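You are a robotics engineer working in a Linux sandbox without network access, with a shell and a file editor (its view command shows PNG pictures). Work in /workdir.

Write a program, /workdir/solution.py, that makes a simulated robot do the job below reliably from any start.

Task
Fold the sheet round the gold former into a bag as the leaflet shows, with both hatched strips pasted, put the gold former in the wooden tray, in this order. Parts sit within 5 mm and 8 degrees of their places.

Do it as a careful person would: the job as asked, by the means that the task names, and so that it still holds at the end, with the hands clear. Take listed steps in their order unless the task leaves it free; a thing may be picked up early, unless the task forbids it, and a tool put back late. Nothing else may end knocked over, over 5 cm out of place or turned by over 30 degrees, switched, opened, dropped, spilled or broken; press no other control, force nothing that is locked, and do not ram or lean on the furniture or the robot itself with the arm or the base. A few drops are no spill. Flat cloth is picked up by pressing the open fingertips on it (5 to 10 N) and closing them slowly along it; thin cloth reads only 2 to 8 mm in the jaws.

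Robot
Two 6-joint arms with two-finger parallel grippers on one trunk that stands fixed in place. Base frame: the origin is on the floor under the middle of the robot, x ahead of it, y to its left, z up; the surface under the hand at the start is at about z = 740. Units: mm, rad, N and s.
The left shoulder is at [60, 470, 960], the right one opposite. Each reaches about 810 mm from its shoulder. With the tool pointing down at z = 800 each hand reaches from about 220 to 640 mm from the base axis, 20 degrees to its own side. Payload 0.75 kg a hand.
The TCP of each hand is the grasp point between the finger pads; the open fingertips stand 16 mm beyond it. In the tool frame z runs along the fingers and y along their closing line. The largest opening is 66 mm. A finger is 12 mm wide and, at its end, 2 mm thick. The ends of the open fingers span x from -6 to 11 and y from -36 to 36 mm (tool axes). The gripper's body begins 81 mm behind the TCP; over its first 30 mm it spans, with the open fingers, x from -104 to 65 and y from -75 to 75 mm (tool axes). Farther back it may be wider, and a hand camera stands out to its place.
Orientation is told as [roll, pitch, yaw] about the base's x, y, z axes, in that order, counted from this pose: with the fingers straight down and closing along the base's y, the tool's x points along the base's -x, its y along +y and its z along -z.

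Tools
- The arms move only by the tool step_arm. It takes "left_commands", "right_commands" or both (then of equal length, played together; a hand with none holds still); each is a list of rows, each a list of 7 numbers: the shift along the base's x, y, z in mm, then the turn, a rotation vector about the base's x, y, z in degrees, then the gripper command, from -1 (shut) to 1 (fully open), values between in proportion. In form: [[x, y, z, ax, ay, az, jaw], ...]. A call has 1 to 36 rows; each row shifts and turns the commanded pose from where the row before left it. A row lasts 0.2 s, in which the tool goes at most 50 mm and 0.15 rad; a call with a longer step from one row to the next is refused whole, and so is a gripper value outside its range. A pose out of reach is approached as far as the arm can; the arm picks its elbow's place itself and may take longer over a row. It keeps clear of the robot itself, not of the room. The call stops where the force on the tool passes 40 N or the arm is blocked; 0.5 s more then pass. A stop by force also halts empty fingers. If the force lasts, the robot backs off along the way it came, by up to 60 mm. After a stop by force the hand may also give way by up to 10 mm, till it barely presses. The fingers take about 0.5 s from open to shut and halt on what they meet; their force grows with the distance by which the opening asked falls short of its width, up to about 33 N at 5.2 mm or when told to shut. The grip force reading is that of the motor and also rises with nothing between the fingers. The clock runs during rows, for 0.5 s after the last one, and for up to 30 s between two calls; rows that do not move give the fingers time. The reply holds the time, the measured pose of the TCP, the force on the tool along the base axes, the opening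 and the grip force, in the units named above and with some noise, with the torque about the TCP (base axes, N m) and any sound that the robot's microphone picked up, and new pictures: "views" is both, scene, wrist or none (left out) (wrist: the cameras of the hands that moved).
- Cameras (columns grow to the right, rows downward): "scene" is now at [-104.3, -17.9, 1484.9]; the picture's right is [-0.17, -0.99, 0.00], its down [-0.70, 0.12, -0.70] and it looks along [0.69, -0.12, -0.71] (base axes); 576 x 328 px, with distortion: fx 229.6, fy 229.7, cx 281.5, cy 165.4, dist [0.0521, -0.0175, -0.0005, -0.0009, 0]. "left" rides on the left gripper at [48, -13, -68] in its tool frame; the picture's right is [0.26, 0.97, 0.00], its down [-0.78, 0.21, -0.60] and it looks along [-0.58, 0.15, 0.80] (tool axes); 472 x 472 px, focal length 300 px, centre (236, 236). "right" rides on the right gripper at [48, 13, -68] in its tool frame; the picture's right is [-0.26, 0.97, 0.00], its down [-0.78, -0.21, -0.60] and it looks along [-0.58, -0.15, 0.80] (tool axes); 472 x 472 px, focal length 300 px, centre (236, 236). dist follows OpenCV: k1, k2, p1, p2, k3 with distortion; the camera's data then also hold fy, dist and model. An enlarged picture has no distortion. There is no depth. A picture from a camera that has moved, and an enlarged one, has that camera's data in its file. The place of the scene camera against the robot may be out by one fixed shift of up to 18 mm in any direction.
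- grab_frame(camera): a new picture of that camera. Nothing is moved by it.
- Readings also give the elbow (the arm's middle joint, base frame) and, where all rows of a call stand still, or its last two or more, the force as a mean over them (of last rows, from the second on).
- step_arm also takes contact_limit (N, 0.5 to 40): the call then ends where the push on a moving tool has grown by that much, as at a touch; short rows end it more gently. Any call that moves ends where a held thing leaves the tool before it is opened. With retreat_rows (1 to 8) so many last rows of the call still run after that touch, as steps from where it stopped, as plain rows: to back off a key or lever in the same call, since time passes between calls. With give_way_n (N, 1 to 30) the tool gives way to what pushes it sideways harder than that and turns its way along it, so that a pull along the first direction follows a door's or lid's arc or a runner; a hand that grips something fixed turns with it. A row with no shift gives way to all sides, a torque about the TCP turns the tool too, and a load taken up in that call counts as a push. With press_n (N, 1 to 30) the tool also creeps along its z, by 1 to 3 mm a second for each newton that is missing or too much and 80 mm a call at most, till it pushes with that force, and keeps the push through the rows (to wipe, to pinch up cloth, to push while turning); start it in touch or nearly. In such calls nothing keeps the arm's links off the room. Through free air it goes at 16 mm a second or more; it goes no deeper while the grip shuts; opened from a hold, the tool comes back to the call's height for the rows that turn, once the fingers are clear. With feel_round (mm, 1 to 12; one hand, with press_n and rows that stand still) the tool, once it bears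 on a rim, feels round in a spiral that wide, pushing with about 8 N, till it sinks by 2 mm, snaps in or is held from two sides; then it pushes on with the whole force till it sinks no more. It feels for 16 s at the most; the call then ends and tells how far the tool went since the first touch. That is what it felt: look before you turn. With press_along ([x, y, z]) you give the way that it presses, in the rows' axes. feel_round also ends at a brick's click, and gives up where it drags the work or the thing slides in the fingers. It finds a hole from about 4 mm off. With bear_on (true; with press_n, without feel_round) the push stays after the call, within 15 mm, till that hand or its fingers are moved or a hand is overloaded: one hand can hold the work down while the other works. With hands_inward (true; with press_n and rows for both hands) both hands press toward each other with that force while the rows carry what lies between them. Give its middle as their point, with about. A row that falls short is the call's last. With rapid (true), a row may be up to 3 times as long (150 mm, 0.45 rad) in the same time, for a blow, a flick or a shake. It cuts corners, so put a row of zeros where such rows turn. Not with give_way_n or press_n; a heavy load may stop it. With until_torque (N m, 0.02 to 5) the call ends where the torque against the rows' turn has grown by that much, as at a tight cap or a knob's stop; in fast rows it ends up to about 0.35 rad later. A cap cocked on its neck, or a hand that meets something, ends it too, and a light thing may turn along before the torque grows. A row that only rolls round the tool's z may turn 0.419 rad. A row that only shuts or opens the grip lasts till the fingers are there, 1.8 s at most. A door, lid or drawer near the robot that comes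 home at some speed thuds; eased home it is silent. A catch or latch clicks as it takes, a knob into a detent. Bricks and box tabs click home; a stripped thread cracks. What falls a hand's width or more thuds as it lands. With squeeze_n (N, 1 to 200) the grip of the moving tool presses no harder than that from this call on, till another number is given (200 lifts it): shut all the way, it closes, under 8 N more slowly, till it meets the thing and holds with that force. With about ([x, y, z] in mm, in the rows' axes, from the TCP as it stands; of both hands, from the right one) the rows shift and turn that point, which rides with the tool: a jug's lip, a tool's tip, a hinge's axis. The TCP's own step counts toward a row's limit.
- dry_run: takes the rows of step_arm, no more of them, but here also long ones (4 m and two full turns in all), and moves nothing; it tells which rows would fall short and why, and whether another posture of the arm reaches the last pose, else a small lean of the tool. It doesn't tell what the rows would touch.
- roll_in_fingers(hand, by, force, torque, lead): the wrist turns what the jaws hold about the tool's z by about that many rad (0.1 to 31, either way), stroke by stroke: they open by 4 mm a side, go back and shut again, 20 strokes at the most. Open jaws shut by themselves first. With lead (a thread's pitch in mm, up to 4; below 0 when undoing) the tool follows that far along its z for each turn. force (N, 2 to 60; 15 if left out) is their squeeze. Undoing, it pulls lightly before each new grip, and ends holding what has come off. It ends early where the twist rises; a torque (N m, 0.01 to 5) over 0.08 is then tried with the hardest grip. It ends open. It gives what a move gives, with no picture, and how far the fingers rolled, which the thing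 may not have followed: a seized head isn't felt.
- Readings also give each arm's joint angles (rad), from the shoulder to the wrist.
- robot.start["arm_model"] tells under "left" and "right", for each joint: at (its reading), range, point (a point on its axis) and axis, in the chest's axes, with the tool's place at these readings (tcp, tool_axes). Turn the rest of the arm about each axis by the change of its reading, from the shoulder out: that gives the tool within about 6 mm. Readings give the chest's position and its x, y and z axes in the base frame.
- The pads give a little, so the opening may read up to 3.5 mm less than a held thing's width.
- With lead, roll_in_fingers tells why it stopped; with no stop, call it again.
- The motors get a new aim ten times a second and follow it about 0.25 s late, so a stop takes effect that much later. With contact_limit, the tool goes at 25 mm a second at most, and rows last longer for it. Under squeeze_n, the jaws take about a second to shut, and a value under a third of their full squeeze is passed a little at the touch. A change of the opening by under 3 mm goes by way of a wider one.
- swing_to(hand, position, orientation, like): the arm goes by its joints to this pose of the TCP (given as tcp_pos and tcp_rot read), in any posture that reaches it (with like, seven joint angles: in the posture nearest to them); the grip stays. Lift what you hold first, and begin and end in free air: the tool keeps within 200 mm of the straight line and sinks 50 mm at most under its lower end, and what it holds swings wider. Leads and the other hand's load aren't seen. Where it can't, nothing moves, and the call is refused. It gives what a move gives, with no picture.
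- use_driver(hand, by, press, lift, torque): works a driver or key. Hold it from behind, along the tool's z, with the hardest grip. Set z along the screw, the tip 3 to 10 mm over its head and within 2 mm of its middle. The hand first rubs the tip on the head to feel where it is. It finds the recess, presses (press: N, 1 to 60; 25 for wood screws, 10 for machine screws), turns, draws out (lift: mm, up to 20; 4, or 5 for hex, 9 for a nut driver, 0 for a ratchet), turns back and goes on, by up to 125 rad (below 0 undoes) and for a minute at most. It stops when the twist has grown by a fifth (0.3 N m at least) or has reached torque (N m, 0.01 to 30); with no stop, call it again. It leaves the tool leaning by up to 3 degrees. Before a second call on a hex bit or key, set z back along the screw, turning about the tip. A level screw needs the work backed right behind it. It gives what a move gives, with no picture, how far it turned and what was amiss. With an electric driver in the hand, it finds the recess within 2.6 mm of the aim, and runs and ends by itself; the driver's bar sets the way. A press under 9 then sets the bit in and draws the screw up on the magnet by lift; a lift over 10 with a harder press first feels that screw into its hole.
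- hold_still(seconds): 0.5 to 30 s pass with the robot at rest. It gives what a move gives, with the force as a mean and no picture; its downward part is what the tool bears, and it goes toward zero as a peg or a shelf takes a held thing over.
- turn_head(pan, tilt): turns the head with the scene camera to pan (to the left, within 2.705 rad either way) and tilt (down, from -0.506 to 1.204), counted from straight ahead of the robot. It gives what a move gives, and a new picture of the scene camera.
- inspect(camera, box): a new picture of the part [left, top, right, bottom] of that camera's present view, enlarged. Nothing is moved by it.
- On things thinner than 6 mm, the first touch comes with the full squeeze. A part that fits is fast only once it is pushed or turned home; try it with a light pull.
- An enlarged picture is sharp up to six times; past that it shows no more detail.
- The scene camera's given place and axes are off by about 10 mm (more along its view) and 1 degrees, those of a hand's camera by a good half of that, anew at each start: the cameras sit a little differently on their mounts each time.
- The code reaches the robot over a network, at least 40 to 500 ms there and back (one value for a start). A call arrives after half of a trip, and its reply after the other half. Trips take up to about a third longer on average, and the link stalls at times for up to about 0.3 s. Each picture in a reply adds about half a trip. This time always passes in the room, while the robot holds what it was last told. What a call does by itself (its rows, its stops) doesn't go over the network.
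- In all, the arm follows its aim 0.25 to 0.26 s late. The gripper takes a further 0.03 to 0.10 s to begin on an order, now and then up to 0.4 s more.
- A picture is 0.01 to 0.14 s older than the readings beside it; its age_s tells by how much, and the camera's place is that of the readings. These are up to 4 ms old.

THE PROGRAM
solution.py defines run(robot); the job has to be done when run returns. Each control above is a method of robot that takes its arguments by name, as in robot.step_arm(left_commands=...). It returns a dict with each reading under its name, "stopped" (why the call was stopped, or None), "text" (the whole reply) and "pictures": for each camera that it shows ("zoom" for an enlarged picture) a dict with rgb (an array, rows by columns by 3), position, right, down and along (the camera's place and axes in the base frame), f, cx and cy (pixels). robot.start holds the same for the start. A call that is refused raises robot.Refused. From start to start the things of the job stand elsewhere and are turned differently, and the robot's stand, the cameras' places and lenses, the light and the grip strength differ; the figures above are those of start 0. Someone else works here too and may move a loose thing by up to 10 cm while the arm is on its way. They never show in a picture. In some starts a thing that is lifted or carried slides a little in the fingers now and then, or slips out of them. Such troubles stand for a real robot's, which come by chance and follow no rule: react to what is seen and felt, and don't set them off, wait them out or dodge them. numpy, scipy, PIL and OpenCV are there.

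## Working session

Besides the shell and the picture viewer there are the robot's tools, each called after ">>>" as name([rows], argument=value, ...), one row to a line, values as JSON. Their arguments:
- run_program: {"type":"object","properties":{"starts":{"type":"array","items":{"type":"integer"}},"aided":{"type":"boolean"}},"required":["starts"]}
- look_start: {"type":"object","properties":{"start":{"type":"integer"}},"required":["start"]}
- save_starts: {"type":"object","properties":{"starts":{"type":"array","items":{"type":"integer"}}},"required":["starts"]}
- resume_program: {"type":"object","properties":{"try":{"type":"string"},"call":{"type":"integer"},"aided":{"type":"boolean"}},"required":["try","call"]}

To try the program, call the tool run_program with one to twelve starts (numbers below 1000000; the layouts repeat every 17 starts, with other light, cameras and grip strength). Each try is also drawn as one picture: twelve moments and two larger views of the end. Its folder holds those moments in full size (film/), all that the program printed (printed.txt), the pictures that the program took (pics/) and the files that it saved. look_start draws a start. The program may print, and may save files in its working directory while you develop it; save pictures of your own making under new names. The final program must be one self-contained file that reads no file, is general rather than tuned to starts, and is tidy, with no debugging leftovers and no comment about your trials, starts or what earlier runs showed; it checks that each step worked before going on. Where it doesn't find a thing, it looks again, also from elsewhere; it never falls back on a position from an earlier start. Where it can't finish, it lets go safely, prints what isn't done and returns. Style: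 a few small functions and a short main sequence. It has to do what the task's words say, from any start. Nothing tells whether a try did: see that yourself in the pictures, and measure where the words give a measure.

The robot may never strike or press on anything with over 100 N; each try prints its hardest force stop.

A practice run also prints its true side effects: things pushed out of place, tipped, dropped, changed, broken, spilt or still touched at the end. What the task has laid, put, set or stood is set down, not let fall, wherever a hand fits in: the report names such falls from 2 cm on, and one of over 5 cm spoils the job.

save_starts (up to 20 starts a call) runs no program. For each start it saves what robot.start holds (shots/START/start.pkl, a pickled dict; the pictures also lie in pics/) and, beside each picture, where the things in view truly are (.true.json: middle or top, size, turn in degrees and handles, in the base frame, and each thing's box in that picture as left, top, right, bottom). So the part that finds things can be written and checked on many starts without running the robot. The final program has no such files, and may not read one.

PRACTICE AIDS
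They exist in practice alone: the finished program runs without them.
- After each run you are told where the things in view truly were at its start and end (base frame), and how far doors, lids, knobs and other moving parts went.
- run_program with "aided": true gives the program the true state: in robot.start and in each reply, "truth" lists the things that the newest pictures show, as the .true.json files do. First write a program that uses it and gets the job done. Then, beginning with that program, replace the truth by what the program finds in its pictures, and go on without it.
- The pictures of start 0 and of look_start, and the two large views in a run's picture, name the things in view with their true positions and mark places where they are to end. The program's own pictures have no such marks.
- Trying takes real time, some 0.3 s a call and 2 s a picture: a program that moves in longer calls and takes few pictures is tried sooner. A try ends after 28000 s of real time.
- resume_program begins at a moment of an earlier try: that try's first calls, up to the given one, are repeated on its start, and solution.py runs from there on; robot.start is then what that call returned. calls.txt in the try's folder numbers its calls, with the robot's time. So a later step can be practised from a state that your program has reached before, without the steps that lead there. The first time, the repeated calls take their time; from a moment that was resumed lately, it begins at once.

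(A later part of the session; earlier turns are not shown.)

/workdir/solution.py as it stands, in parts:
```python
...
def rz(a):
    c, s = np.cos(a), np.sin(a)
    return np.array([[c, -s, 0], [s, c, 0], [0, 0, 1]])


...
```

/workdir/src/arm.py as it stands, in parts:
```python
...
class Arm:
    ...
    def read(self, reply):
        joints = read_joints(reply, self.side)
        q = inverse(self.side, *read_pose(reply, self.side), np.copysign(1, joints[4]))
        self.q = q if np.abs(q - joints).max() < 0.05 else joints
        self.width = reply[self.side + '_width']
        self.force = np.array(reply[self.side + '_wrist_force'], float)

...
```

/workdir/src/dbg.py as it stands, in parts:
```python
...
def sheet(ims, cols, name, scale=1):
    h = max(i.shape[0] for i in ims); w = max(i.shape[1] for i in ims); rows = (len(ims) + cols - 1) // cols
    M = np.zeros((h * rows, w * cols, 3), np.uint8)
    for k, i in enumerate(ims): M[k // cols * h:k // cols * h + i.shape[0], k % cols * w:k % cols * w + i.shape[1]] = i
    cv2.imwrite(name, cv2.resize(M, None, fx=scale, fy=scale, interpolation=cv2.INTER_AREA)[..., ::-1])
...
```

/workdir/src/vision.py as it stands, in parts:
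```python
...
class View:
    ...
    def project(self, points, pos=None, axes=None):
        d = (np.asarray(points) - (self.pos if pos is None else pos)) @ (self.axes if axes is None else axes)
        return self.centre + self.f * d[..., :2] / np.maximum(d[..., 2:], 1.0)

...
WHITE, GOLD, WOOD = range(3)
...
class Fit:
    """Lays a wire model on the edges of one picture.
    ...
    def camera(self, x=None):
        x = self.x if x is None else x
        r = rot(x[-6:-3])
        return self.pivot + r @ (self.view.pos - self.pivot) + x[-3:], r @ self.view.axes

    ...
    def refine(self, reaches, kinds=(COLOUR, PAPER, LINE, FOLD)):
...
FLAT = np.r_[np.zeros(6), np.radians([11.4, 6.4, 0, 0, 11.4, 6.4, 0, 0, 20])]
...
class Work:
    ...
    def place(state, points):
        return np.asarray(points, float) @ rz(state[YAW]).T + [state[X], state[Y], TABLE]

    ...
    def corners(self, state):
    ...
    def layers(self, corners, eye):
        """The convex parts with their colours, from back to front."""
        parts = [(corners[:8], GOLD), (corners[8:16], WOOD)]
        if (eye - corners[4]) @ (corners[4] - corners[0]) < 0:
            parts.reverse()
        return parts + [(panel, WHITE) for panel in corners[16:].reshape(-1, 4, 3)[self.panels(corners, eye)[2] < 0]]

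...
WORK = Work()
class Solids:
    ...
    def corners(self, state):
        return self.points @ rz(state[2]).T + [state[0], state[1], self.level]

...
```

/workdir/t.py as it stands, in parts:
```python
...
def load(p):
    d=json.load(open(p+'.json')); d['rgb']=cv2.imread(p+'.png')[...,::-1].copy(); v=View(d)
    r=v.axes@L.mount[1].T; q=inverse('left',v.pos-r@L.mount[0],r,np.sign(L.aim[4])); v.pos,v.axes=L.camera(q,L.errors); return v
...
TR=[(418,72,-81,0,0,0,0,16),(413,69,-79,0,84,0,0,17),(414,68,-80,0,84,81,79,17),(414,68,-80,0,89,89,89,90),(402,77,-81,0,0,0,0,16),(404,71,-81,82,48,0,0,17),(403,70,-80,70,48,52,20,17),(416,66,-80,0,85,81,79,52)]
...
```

```bash
cd /workdir && ls exp && cat exp/e10.py exp/e11.py && cat lay.py
```

```text
e1.py
e10.py
e11.py
e2.py
e3.py
e4.py
e5.py
e6.py
e7.py
e8.py
e9.py
r.py
U = np.array([1., 0, 0])
def side_poses(s, sign, keys): return [(s.at(0, sign * v - 0.6, z), s.hand(-90 * sign, t)) for v, z, t in keys]
RAISE = ((174, 70, 42), (165, 14, 42), (149, 12, 42), (141, 38, 42), (120, 66, 46), (86, 76, 52), (54, 44, 55))
def both(s, keys, **kw):
    s.rig.play({a: a.line(*side_poses(s, sg, keys), step=6) for a, sg in ((s.left, 1), (s.right, -1))}, **kw)
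def press(s, arm, pose, f):
    arm.push = np.array(f, float); s.move(arm, pose, free=False, ease=False); print('press', arm.pose()[0] - pose[0], arm.force)
def tube(s):
    L, R = s.left, s.right
    for a, sg in ((L, 1), (R, -1)): s.approach(a, [side_poses(s, sg, RAISE)], OPEN)
    both(s, RAISE[1:2]); both(s, RAISE[2:5], free=False); tell(s, 'half'); both(s, RAISE[5:], free=False); tell(s, 'sides')
    for a, sg, keys in ((L, 1, ((60, 50, 55), (56, 86, 55), (33, 76, 55), (27, 57, 55))), (R, -1, ((60, 50, 55), (56, 94, 55), (15, 84, 55), (0, 58, 55)))):
        ps = side_poses(s, sg, keys); s.move(a, *ps, step=6, free=False); press(s, a, ps[-1], -10 * Z); tell(s, 'back')
def lift(s, arm, d=(0, 0, 25)):
    arm.push = 0 * Z; p, r = arm.pose(); s.move(arm, (p + rz(s.work[YAW]) @ d, r))
def tuck(s, arm, sign):
    P = ((-102, 85, 70), (-102, 66, 26), (-98, 45, 26), (-95, 30, 26))
    ps = s.approach(arm, [[(s.at(u, sign * v, z), s.hand(-h * sign, 54)) for u, v, z in P] for h in (65, 72, 80, 85)], 0)
    s.move(arm, ps[0]); s.move(arm, *ps[1:], step=4, free=False); print(arm.pose()[0] - ps[-1][0]); tell(s, 'tuck in', at=END)
    s.move(arm, *ps[-2::-1], free=False); s.park(arm); tell(s, 'tuck out', at=END)
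END = (-50, 0, 20)
def hold(s, arm, sign, u=20, v=12, f=15, t=45):
    ps = s.approach(arm, [[(s.at(u, sign * v, z), s.hand(-90 * sign, t)) for z in (85, 55.5)]], OPEN)
    s.move(arm, ps[0], free=False); press(s, arm, ps[0], -f * Z)
def true_work(s):
    t = s.robot.truth; f = np.array(t['gold former']['centre'][:2]); w = s.work.copy()
    a = np.radians(t['gold former']['yaw'] + 90); u = np.array([np.cos(a), np.sin(a)])
    if 'bottom' in t:
        c = np.array(t['bottom']['pivot'][:2])
        if u @ (f - c) < 0: a = wrap(a + np.pi); u = -u
        c = c + 81.3 * u
    else:
        if np.cos(a - w[2]) < 0: a = wrap(a + np.pi); u = -u
        c = f - 33.7 * u
    w[:3] = c[0], c[1], a; w[FORMER_U] = u @ (f - c) - 33.7
    for k, n in zip(range(6, 15), ('left side','left back','left tuck','left point','right side','right back','right tuck','right point','bottom')):
        if n in t: w[k] = np.radians(t[n]['now'])
    return w
BL = np.array([3., -34.3, 16])
def blade(s, keys, t=55): return [(s.at(*k[:3]), s.hand(k[3] if len(k) > 3 else 0, t, -90)) for k in keys]
def stroke(s, keys, f, tag, wait=0, H=None):
    L, R = s.left, s.right; u = rz(s.work[YAW])[:, 0]; ps = blade(s, keys)
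    s.move(L, *ps, point=BL, step=5, free=False)
    for g in f:
        L.push = g * u; R.push = -0.8 * g * u - 3 * Z
        try: s.rig.play({L: L.line(ps[-1], point=BL), R: [s.H]}, free=False, ease=False)
        except Trouble as e: print(e)
        if wait: s.robot.hold_still(seconds=wait)
        print(g, (L.pose(point=BL)[0] - ps[-1][0]) @ rz(s.work[YAW]), L.force @ rz(s.work[YAW]), R.force @ rz(s.work[YAW])); tell(s, tag + ' in', 330, END)
        L.push = 0 * Z; R.push = -3 * Z
        s.rig.play({L: L.line((ps[-1][0] - 25 * u, ps[-1][1]), point=BL), R: [s.H]}, free=False); tell(s, tag + ' out', 330, END)
def carry(s, b):
    R = s.right; p, r = R.pose(point=TCP); a = s.work[:3].copy(); loc = (p - s.at(0, 0, 0)) @ rz(a[2]); rl = rz(-a[2]) @ r; ps = []
    for k in np.linspace(0, 1, 5):
        s.work[:3] = a + (np.array(b) - a) * k; ps.append((s.at(*loc) + 3 * Z, rz(s.work[2]) @ rl))
    s.move(R, *ps, (ps[-1][0] - 3 * Z, ps[-1][1]), point=TCP, free=False); s.H = R.aim
def loc(s, p): return (p - s.at(0, 0, 0)) @ rz(s.work[YAW])
def upd(s, tag):
    tell(s, tag, 330, END)
    if s.robot.truth: s.work = true_work(s)
def dab(s, keys, f, tag, wait=0):
    L, R = s.left, s.right; u = rz(s.work[YAW])[:, 0]; ps = blade(s, keys)
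    s.move(L, *ps, point=BL, step=5, free=False, ease=False)
    L.push = f * u - 2 * Z; R.push = -0.9 * f * u - 3 * Z
    try: s.rig.play({L: L.line((ps[-1][0] + 2 * u, ps[-1][1]), point=BL), R: [s.H]}, free=False, ease=False)
    except Trouble as e: print(e)
    if wait: s.robot.hold_still(seconds=wait)
    upd(s, tag + ' in'); print('   ', f, loc(s, L.pose(point=BL)[0]), L.force @ rz(s.work[YAW]), R.force @ rz(s.work[YAW]), loc(s, R.pose(point=s.endR)[0]))
    L.push = 0 * Z; R.push = -3 * Z
    s.rig.play({L: L.line((ps[-1][0] - 22 * u, ps[-1][1]), point=BL), R: [s.H]}, free=False); upd(s, tag + ' out')
import json,glob,pickle
for f in ('base','arm','vision','dbg'): exec(open(f'src/{f}.py').read())
def layout(s):
    th={}
    for f in glob.glob(f'shots/{s}/pics/*.true.json'):
        for x in json.load(open(f))['things']: th[x['name']]=x
    return {'truth':list(th.values())}
if __name__=='__main__':
    ims=[]
    for s in range(17):
        r=layout(s); t=tdict(r); st=true_flat(r)
        print(s,np.round(st[:2]),round(np.degrees(st[2])),'bottle',t['paste bottle']['centre'][:2] if 'paste bottle' in t else None,'tray',t['wooden tray']['centre'][:2],t['wooden tray']['yaw']+90,[t[k]['now'] for k in ('left side','left back','right side','right back','bottom') if k in t], 'former',(rz(-st[2])@(np.array(t['gold former']['centre'])-[*st[:2],0])).round()[:2],t['gold former']['yaw']-t['sheet']['yaw'] if 'sheet' in t else None)
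        im=np.full((200,380,3),255,np.uint8); px=lambda p:np.round(np.c_[(650-p[:,1])/3,(750-p[:,0])/3]).astype(np.int32)
        c=WORK.corners(st)
        for f in WORK.faces(c): cv2.polylines(im,[px(f)],True,(90,90,90))
        cv2.polylines(im,[px(c[56:60])],True,(0,0,255))
        cv2.polylines(im,[cv2.convexHull(px(TRAY.corners([*t['wooden tray']['centre'][:2],np.radians(t['wooden tray']['yaw']+90)])))],True,(200,100,0))
        if 'paste bottle' in t: cv2.circle(im,tuple(px(np.array([t['paste bottle']['centre']]))[0].tolist()),13,(255,0,0))
        cv2.line(im,(0,192),(380,192),(0,0,0)); cv2.line(im,(217,185),(217,199),(0,0,0)); cv2.putText(im,str(s),(5,20),0,.6,(0,0,0)); ims.append(im)
    sheet(ims,4,'pics/m1.png')
```

View /workdir/start0/pics/000_scene.png

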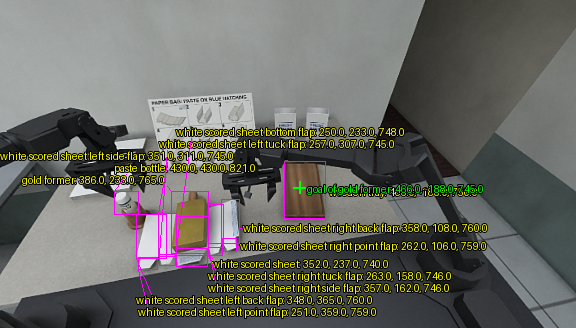

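```bash
cd /workdir && cat t.py && ls runs/042_start0 runs/042_start0/pics | head -60
```

```text
import json,time
for f in ('src/base','src/arm','src/vision','src/survey','src/room','src_old/bench','src/bottle','src/dbg'): exec(open(f+'.py').read())
class Fk: start={}; Refused=0
s=restore(Fk(),'runs/042_start0/points.pkl'); L=s.left
def load(p):
    d=json.load(open(p+'.json')); d['rgb']=cv2.imread(p+'.png')[...,::-1].copy(); v=View(d)
    r=v.axes@L.mount[1].T; q=inverse('left',v.pos-r@L.mount[0],r,np.sign(L.aim[4])); v.pos,v.axes=L.camera(q,L.errors); return v
import glob
P=sorted(glob.glob('runs/042_start0/pics/*left.png'))[-4:]+sorted(glob.glob('runs/041_start0/pics/*left.png'))[-3:]+sorted(glob.glob('runs/046_start0/pics/*left.png'))[-1:]
TR=[(418,72,-81,0,0,0,0,16),(413,69,-79,0,84,0,0,17),(414,68,-80,0,84,81,79,17),(414,68,-80,0,89,89,89,90),(402,77,-81,0,0,0,0,16),(404,71,-81,82,48,0,0,17),(403,70,-80,70,48,52,20,17),(416,66,-80,0,85,81,79,52)]
K=[L_TUCK,R_TUCK,L_POINT,R_POINT,BOTTOM]; ims=[]
for p,t in zip(P,TR):
    v=load(p[:-4]); st=FLAT.copy(); st[[L_SIDE,L_BACK,R_SIDE,R_BACK]]=np.pi/2; st[:3]=t[0]+2,t[1]-2,np.radians(t[2]); st[K]=np.radians(t[3:]); t0=time.time()
    f=Fit(v,WORK,st,0,.02,4,WORK.place(st,(-80,0,25))).refine((16,8,5,3)); sup=[round(f.scan(k,np.radians(np.arange(0,91,2))),1) for k in K]
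    print(t[3:],np.degrees(f.x[K]).round(),np.array(sup),round(f.share,2),f.x[-3:],round(time.time()-t0,1)); ims.append(draw(f))
sheet(ims,4,'pics/m1.png')
runs/042_start0:
calls.txt
closed.pkl
film
film.png
pics
points.pkl
printed.txt
solution.py

runs/042_start0/pics:
178_zoom.json
178_zoom.png
180_left.json
180_left.png
184_zoom.json
184_zoom.png
186_zoom.json
186_zoom.png
190_zoom.json
190_zoom.png
192_zoom.json
192_zoom.png
193_left.json
193_left.png
198_zoom.json
198_zoom.png
200_zoom.json
200_zoom.png
204_zoom.json
204_zoom.png
206_zoom.json
206_zoom.png
207_left.json
207_left.png
215_zoom.json
215_zoom.png
217_zoom.json
217_zoom.png
218_left.json
218_left.png
220_zoom.json
220_zoom.png
```

```bash
cd /workdir && python - <<'E'
s=open('t.py').read()
i=s.index('for p,t in zip')
s=s[:i]+'''
def paint(view, layers, pos=None, axes=None):
    image = np.zeros(view.light.shape, np.uint8)
    for body, colour in layers:
        cv2.fillConvexPoly(image, cv2.convexHull(np.round(view.project(body,pos,axes)).astype(np.int32)), colour)
    return image
for p,t in zip(P,TR):
    v=load(p[:-4]); st=FLAT.copy(); st[[L_SIDE,L_BACK,R_SIDE,R_BACK]]=np.pi/2; st[:3]=t[0]+2,t[1]-2,np.radians(t[2]); st[K]=np.radians(t[3:]); t0=time.time()
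    f=Fit(v,WORK,st,0,.02,4,WORK.place(st,(-80,0,25))).refine((16,8,5,3)); v.pos,v.axes=f.camera(); out=[]
    for k in K:
        e=[]
        for a in range(0,91,5):
            x=st.copy(); x[k]=np.radians(a); im=paint(v,WORK.layers(WORK.corners(x),v.pos)); e.append((((im==GOLD)!=v.gold)&~v.dark).sum())
        e=np.array(e); ok=np.flatnonzero(e<=e.min()+60)*5; out.append((int(e.argmin()*5),int(ok[0]),int(ok[-1])))
    print(t[3:],out,e.min(),(v.pos-WORK.place(st,[0,0,0]))@rz(st[2]),round(time.time()-t0,1)); im=paint(v,WORK.layers(WORK.corners(st),v.pos))
    o=v.rgb.copy(); o[(im==GOLD)&~v.gold&~v.dark]=255,0,0; o[(im!=GOLD)&v.gold&~v.dark]=0,0,255; ims.append(o)
sheet(ims,4,'pics/m1.png',0.8)
'''
open('t.py','w').write(s)
E
python t.py
```

```text
(0, 0, 0, 0, 16) [(10, 5, 10), (90, 90, 90), (5, 5, 5), (75, 75, 80), (60, 60, 60)] 1733 [-166.1  121.4   92.6] 0.1
(0, 84, 0, 0, 17) [(5, 5, 5), (90, 85, 90), (0, 0, 5), (50, 40, 55), (0, 0, 40)] 1204 [-201.    96.6   95.6] 0.1
(0, 84, 81, 79, 17) [(5, 5, 80), (80, 65, 90), (75, 75, 75), (80, 75, 90), (45, 0, 45)] 999 [-201.6   99.5  102.4] 0.1
(0, 89, 89, 89, 90) [(50, 5, 90), (65, 60, 90), (90, 75, 90), (90, 0, 90), (90, 80, 90)] 321 [-200.1  100.4  102. ] 0.1
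(0, 0, 0, 0, 16) [(5, 5, 5), (65, 0, 65), (0, 0, 0), (25, 10, 30), (0, 0, 45)] 1522 [-175.6  110.3   92.6] 0.1
(82, 48, 0, 0, 17) [(80, 75, 80), (60, 0, 65), (5, 0, 5), (20, 10, 25), (0, 0, 40)] 1105 [-201.1   98.9   97.1] 0.1
(70, 48, 52, 20, 17) [(60, 25, 70), (60, 0, 75), (50, 45, 50), (30, 25, 35), (45, 45, 45)] 750 [-200.7   97.   107.6] 0.1
(0, 85, 81, 79, 52) [(60, 15, 80), (60, 55, 90), (80, 70, 80), (80, 80, 90), (90, 80, 90)] 453 [-199.8   99.4  107.2] 0.1
```

View /workdir/pics/m1.png

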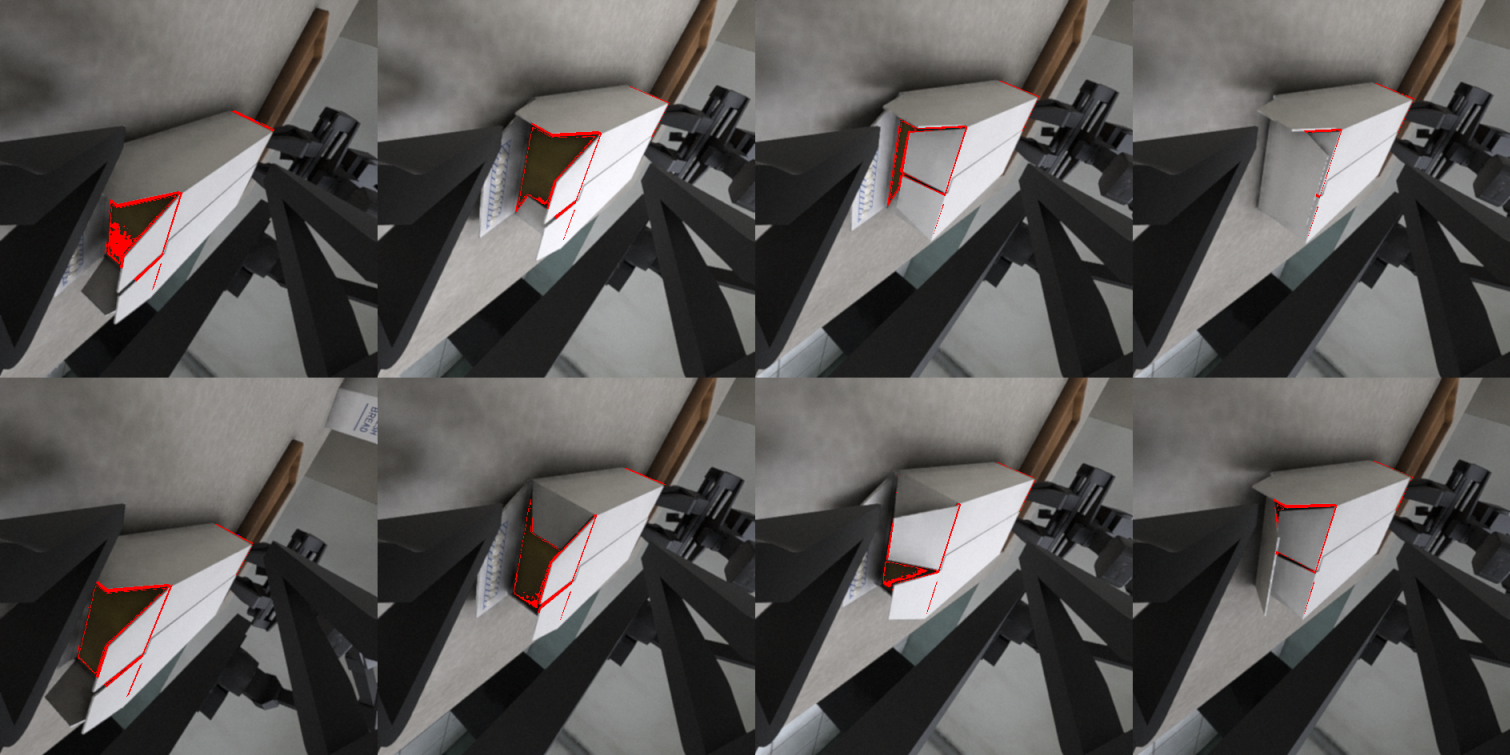

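```bash
cd /workdir && for r in 045 043 042 039; do echo "#### $r"; awk '/^def run/{f=1} f' runs/${r}_start0/solution.py | cut -c1-260; done; tail -25 runs/045_start0/printed.txt | cut -c1-220
```

```text
#### 045
def run(robot):
    s = restore(robot, '/workdir/runs/042_start0/closed.pkl'); L = s.left; R = s.right; R.push = 0 * Z
    s.grip(R, 50); s.park(R)
    ps = s.approach(R, [[(s.at(126, 0, z), s.hand(180, 33, 180)) for z in (80, 27)]], 55, TCP); s.move(R, ps[0], point=TCP, within=1.5); s.grip(R, 0); upd(s, 'regrip')
    p, r = R.pose(point=TCP); rear = s.at(-80, 0, 0); F = rz(s.work[YAW]); pl = (p - rear) @ F; rl = F.T @ r
    def held(o, F): return (o + F @ pl, F @ rl)
    F1 = F @ ry(-np.radians(6)); s.move(R, held(rear, F1), point=TCP, free=False); tell(s, 'tilted', 500)
    p, r = R.pose(point=TCP); F2 = r @ rl.T; o = p - F2 @ pl; at = lambda u, v, z: o + F2 @ [u + 80, v, z]
    HK = np.array([8., 0, 16]); h = s.hand(-15, 35); L.jaw = 0
    s.move(L, *blade(s, [(-135, 30, 120)]), point=BL); s.rig.play({L: swing(L.aim, L.solve(at(40, 0, 110), h, HK))})
    s.move(L, (at(86.5, 0, 62), h), point=HK, within=1.5); s.move(L, (at(86.5, 0, 49), h), point=HK, step=4, free=False, ease=False)
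    L.push = -2 * Z; s.move(L, (at(86.5, 0, 48), h), point=HK, free=False, ease=False, views='wrist'); print((L.pose(point=HK)[0] - at(0, 0, 0)) @ F2, L.force @ F); tell(s, 'hooked', 400, (80, 0, 50))
    for d in (8, 25, 90, 150, 185):
        s.move(R, held(rear + d * F1[:, 0], F1), point=TCP, free=False, ease=False); tell(s, 'drawn', 500, (80, 0, 50)); print((L.pose(point=HK)[0] - at(0, 0, 0)) @ F2, L.force @ F, R.force @ F)
    L.push = 0 * Z; s.move(L, (at(86.5, 0, 92), h), point=HK); tell(s, 'free', 600)
#### 043
def run(robot):
    s = restore(robot, '/workdir/runs/042_start0/closed.pkl'); L = s.left; R = s.right; R.push = 0 * Z
    s.grip(R, 45); s.move(R, (s.at(122, 0, 26), s.hand(180, 10)), point=TCP, within=1.5); s.grip(R, 0); upd(s, 'regrip')
    p, r = R.pose(point=TCP); rear = s.at(-80, 0, 0); F = rz(s.work[YAW]); pl = (p - rear) @ F; rl = F.T @ r
    def held(o, F): return (o + F @ pl, F @ rl)
    F1 = F @ ry(-np.radians(6)); s.move(R, held(rear, F1), point=TCP, free=False); tell(s, 'tilted', 500)
    s.move(L, *blade(s, [(-120, 0, 70), (-68, 0, 64), (-68, 0, 55)]), point=BL, free=False, ease=False)
    L.push = -4 * Z; s.move(L, *blade(s, [(-68, 0, 54)]), point=BL, free=False, ease=False); print(loc(s, L.pose(point=BL)[0]), L.force)
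    for d in (40, 120, 180):
        s.move(R, held(rear + d * F1[:, 0], F1), point=TCP, free=False); tell(s, 'drawn', 600); print(loc(s, L.pose(point=BL)[0]), L.force, R.force)
    L.push = 0 * Z; s.move(L, *blade(s, [(-80, 0, 90)]), point=BL); s.park(L)
    c = rear + 180 * F1[:, 0] + 113.7 * F[:, 0]; c[2] = TABLE + 27; T = np.r_[s.room.tray[:2], TABLE + 27]
    ps = []
    for k in np.linspace(0, 1, 7):
        G = rz(s.work[YAW] + k * (s.room.tray[2] - np.pi - s.work[YAW])); ps.append(held(c + (T - c) * min(1, 2 * k) - 113.7 * G[:, 0], G))
    s.move(R, *ps, point=TCP, within=2); tell(s, 'over', 800)
    s.move(R, (ps[-1][0] - 24 * Z, ps[-1][1]), point=TCP, step=4, free=False); tell(s, 'down', 800); s.grip(R, 50); s.park(R); s.robot.hold_still(seconds=20); tell(s, 'end', 800)
#### 042
def run(robot):
    s = restore(robot, '/workdir/runs/039_start0/braced.pkl'); L = s.left; R = s.right
    carry(s, (415, 64, np.radians(-80))); R.push = -3 * Z; s.rig.play({R: [s.H]}, free=False); upd(s, 'carried')
    p, r = R.pose(point=TCP); s.endR = (s.at(-80, 0, 25) - p) @ r
    ps = s.approach(L, [blade(s, [(-100, 68, 80), (-100, 68, 26)])], OPEN, BL); s.move(L, *ps, point=BL, views='wrist')
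    dab(s, [(-100, 54, 26), (-92, 46, 26, -8), (-80, 45.5, 26, -8)], 17, 'LT')
    s.move(L, *blade(s, [(-122, 40, 28), (-122, -68, 28, -8), (-100, -68, 26, -8)]), point=BL)
    dab(s, [(-100, -54, 26), (-92, -46, 26, 8), (-80, -45.5, 26, 8)], 17, 'RT')
    s.move(L, *blade(s, [(-124, -30, 28), (-135, 45, 30)]), point=BL, views='wrist')
    s.move(L, *blade(s, [(-124, 25, 66), (-100, 25, 62)]), point=BL)
    dab(s, [(-98, 25, 50), (-92, 25, 45), (-81.5, 25, 46.5)], 17, 'LP')
    s.move(L, *blade(s, [(-100, 25, 62), (-100, -25, 62)]), point=BL)
    dab(s, [(-98, -25, 50), (-92, -25, 46), (-81.5, -25, 47.5)], 17, 'RP')
    s.move(L, *blade(s, [(-135, 45, 40)]), point=BL, views='wrist')
    keep(s, 'points')
    s.move(L, *blade(s, [(-142, 0, 30), (-142, 0, 3)]), point=BL, within=1.5)
    dab(s, [(-118, 0, 3), (-114, 0, 14), (-104, 0, 25), (-93, 0, 30), (-83, 0, 31)], 14, 'B', 5)
    s.move(L, *blade(s, [(-135, 45, 40)]), point=BL, views='wrist'); s.robot.hold_still(seconds=10); upd(s, 'end')
    keep(s, 'closed')
#### 039
def run(robot):
    s = restore(robot, '/workdir/runs/028_start0/tube.pkl'); L = s.left; R = s.right; s.room.back = 690
    ps = s.approach(L, [[(s.at(122, 0, z), s.hand(0, 0)) for z in (90, 26)]], 60, TCP); s.move(L, ps[0], point=TCP, within=1.5); s.grip(L, 0)
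    a, b = s.work[:3].copy(), np.array([370, 160, np.radians(-78)]); ps = []
    for k in np.linspace(0, 1, 9):
        s.work[:3] = a + (b - a) * k; ps.append((s.at(122, 0, 31), s.hand(0, 0)))
    s.move(L, *ps, (s.at(122, 0, 26), s.hand(0, 0)), point=TCP, free=False); s.grip(L, 60); s.move(L, (s.at(122, 0, 90), s.hand(0, 0)), point=TCP); s.park(L)
    tell(s, 'turned', 500)
    if s.robot.truth: s.work = true_work(s)
    ps = s.approach(R, [[(s.at(122, 0, z), s.hand(180, 35)) for z in (90, 26)]], 60, TCP); s.move(R, ps[0], point=TCP, within=1.5); print(s.grip(R, 0))
    tell(s, 'gripped', 500); keep(s, 'braced')
regrip t=520 LS=91 LB=90 RS=91 RB=90 LT=-0 RT=89 LP=89 RP=89 B=90 | sheet [414.0, 68.0, 741.0] -79.0 t0 | former [420.0, 36.0, 765.0] -79.0 t0 (call 182)
tilted t=522 LS=91 LB=90 RS=91 RB=90 LT=-0 RT=89 LP=89 RP=89 B=90 | sheet [415.0, 67.0, 748.0] -79.0 t5 | former [421.0, 37.0, 776.0] -79.0 t5 (call 184)
[88.6  0.6 51.5] [-10.5  -7.3   6.9]
hooked t=541 LS=91 LB=90 RS=91 RB=90 LT=-0 RT=89 LP=89 RP=89 B=90 | sheet [416.0, 67.0, 749.0] -79.0 t6 | former [422.0, 37.0, 776.0] -79.0 t6 (call 191)
drawn t=542 LS=91 LB=90 RS=91 RB=90 LT=-0 RT=89 LP=89 RP=89 B=90 | sheet [414.0, 63.0, 748.0] -79.0 t5 | former [420.0, 33.0, 775.0] -79.0 t5 (call 193)
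[89.3 -1.6 49.8] [-7.8 -5.2  6.3] [-7.2  8.3 -8.3]
drawn t=544 LS=91 LB=90 RS=91 RB=90 LT=-0 RT=89 LP=89 RP=89 B=90 | sheet [411.0, 55.0, 748.0] -79.0 t6 | former [417.0, 23.0, 776.0] -79.0 t6 (call 195)
[92.6 -5.3 50.1] [ 1.2 -2.9  4.6] [-13.7  12.4  -9.5]
drawn t=547 LS=91 LB=90 RS=91 RB=90 LT=-0 RT=89 LP=89 RP=89 B=90 | sheet [413.0, 56.0, 749.0] -79.0 t6 | former [432.0, -41.0, 783.0] -79.0 t6 (call 197)
[92.2 -3.7 50.4] [ 1.8 -1.6  5. ] [-12.   10.4 -11.2]
drawn t=549 LS=91 LB=90 RS=91 RB=90 LT=-0 RT=89 LP=89 RP=89 B=90 | sheet [412.0, 54.0, 749.0] -79.0 t6 | former [442.0, -98.0, 789.0] -79.0 t6 (call 199)
[93.3 -4.8 50.6] [ 1.6 -3.8  5.6] [-11.9  11.9 -10.2]
drawn t=552 LS=91 LB=90 RS=91 RB=90 LT=-0 RT=89 LP=89 RP=89 B=90 | sheet [419.0, 26.0, 749.0] -79.0 t6 | former [451.0, -137.0, 793.0] -79.0 t7 (call 201)
[92.2 -1.3 50.5] [ 3.3 -1.   5.5] [-7.   6.9 -9.8]
free t=554 LS=91 LB=90 RS=91 RB=90 LT=-0 RT=89 LP=89 RP=89 B=90 | sheet [423.0, 21.0, 750.0] -79.0 t7 | former [454.0, -142.0, 794.0] -79.0 t7 (call 203)
```

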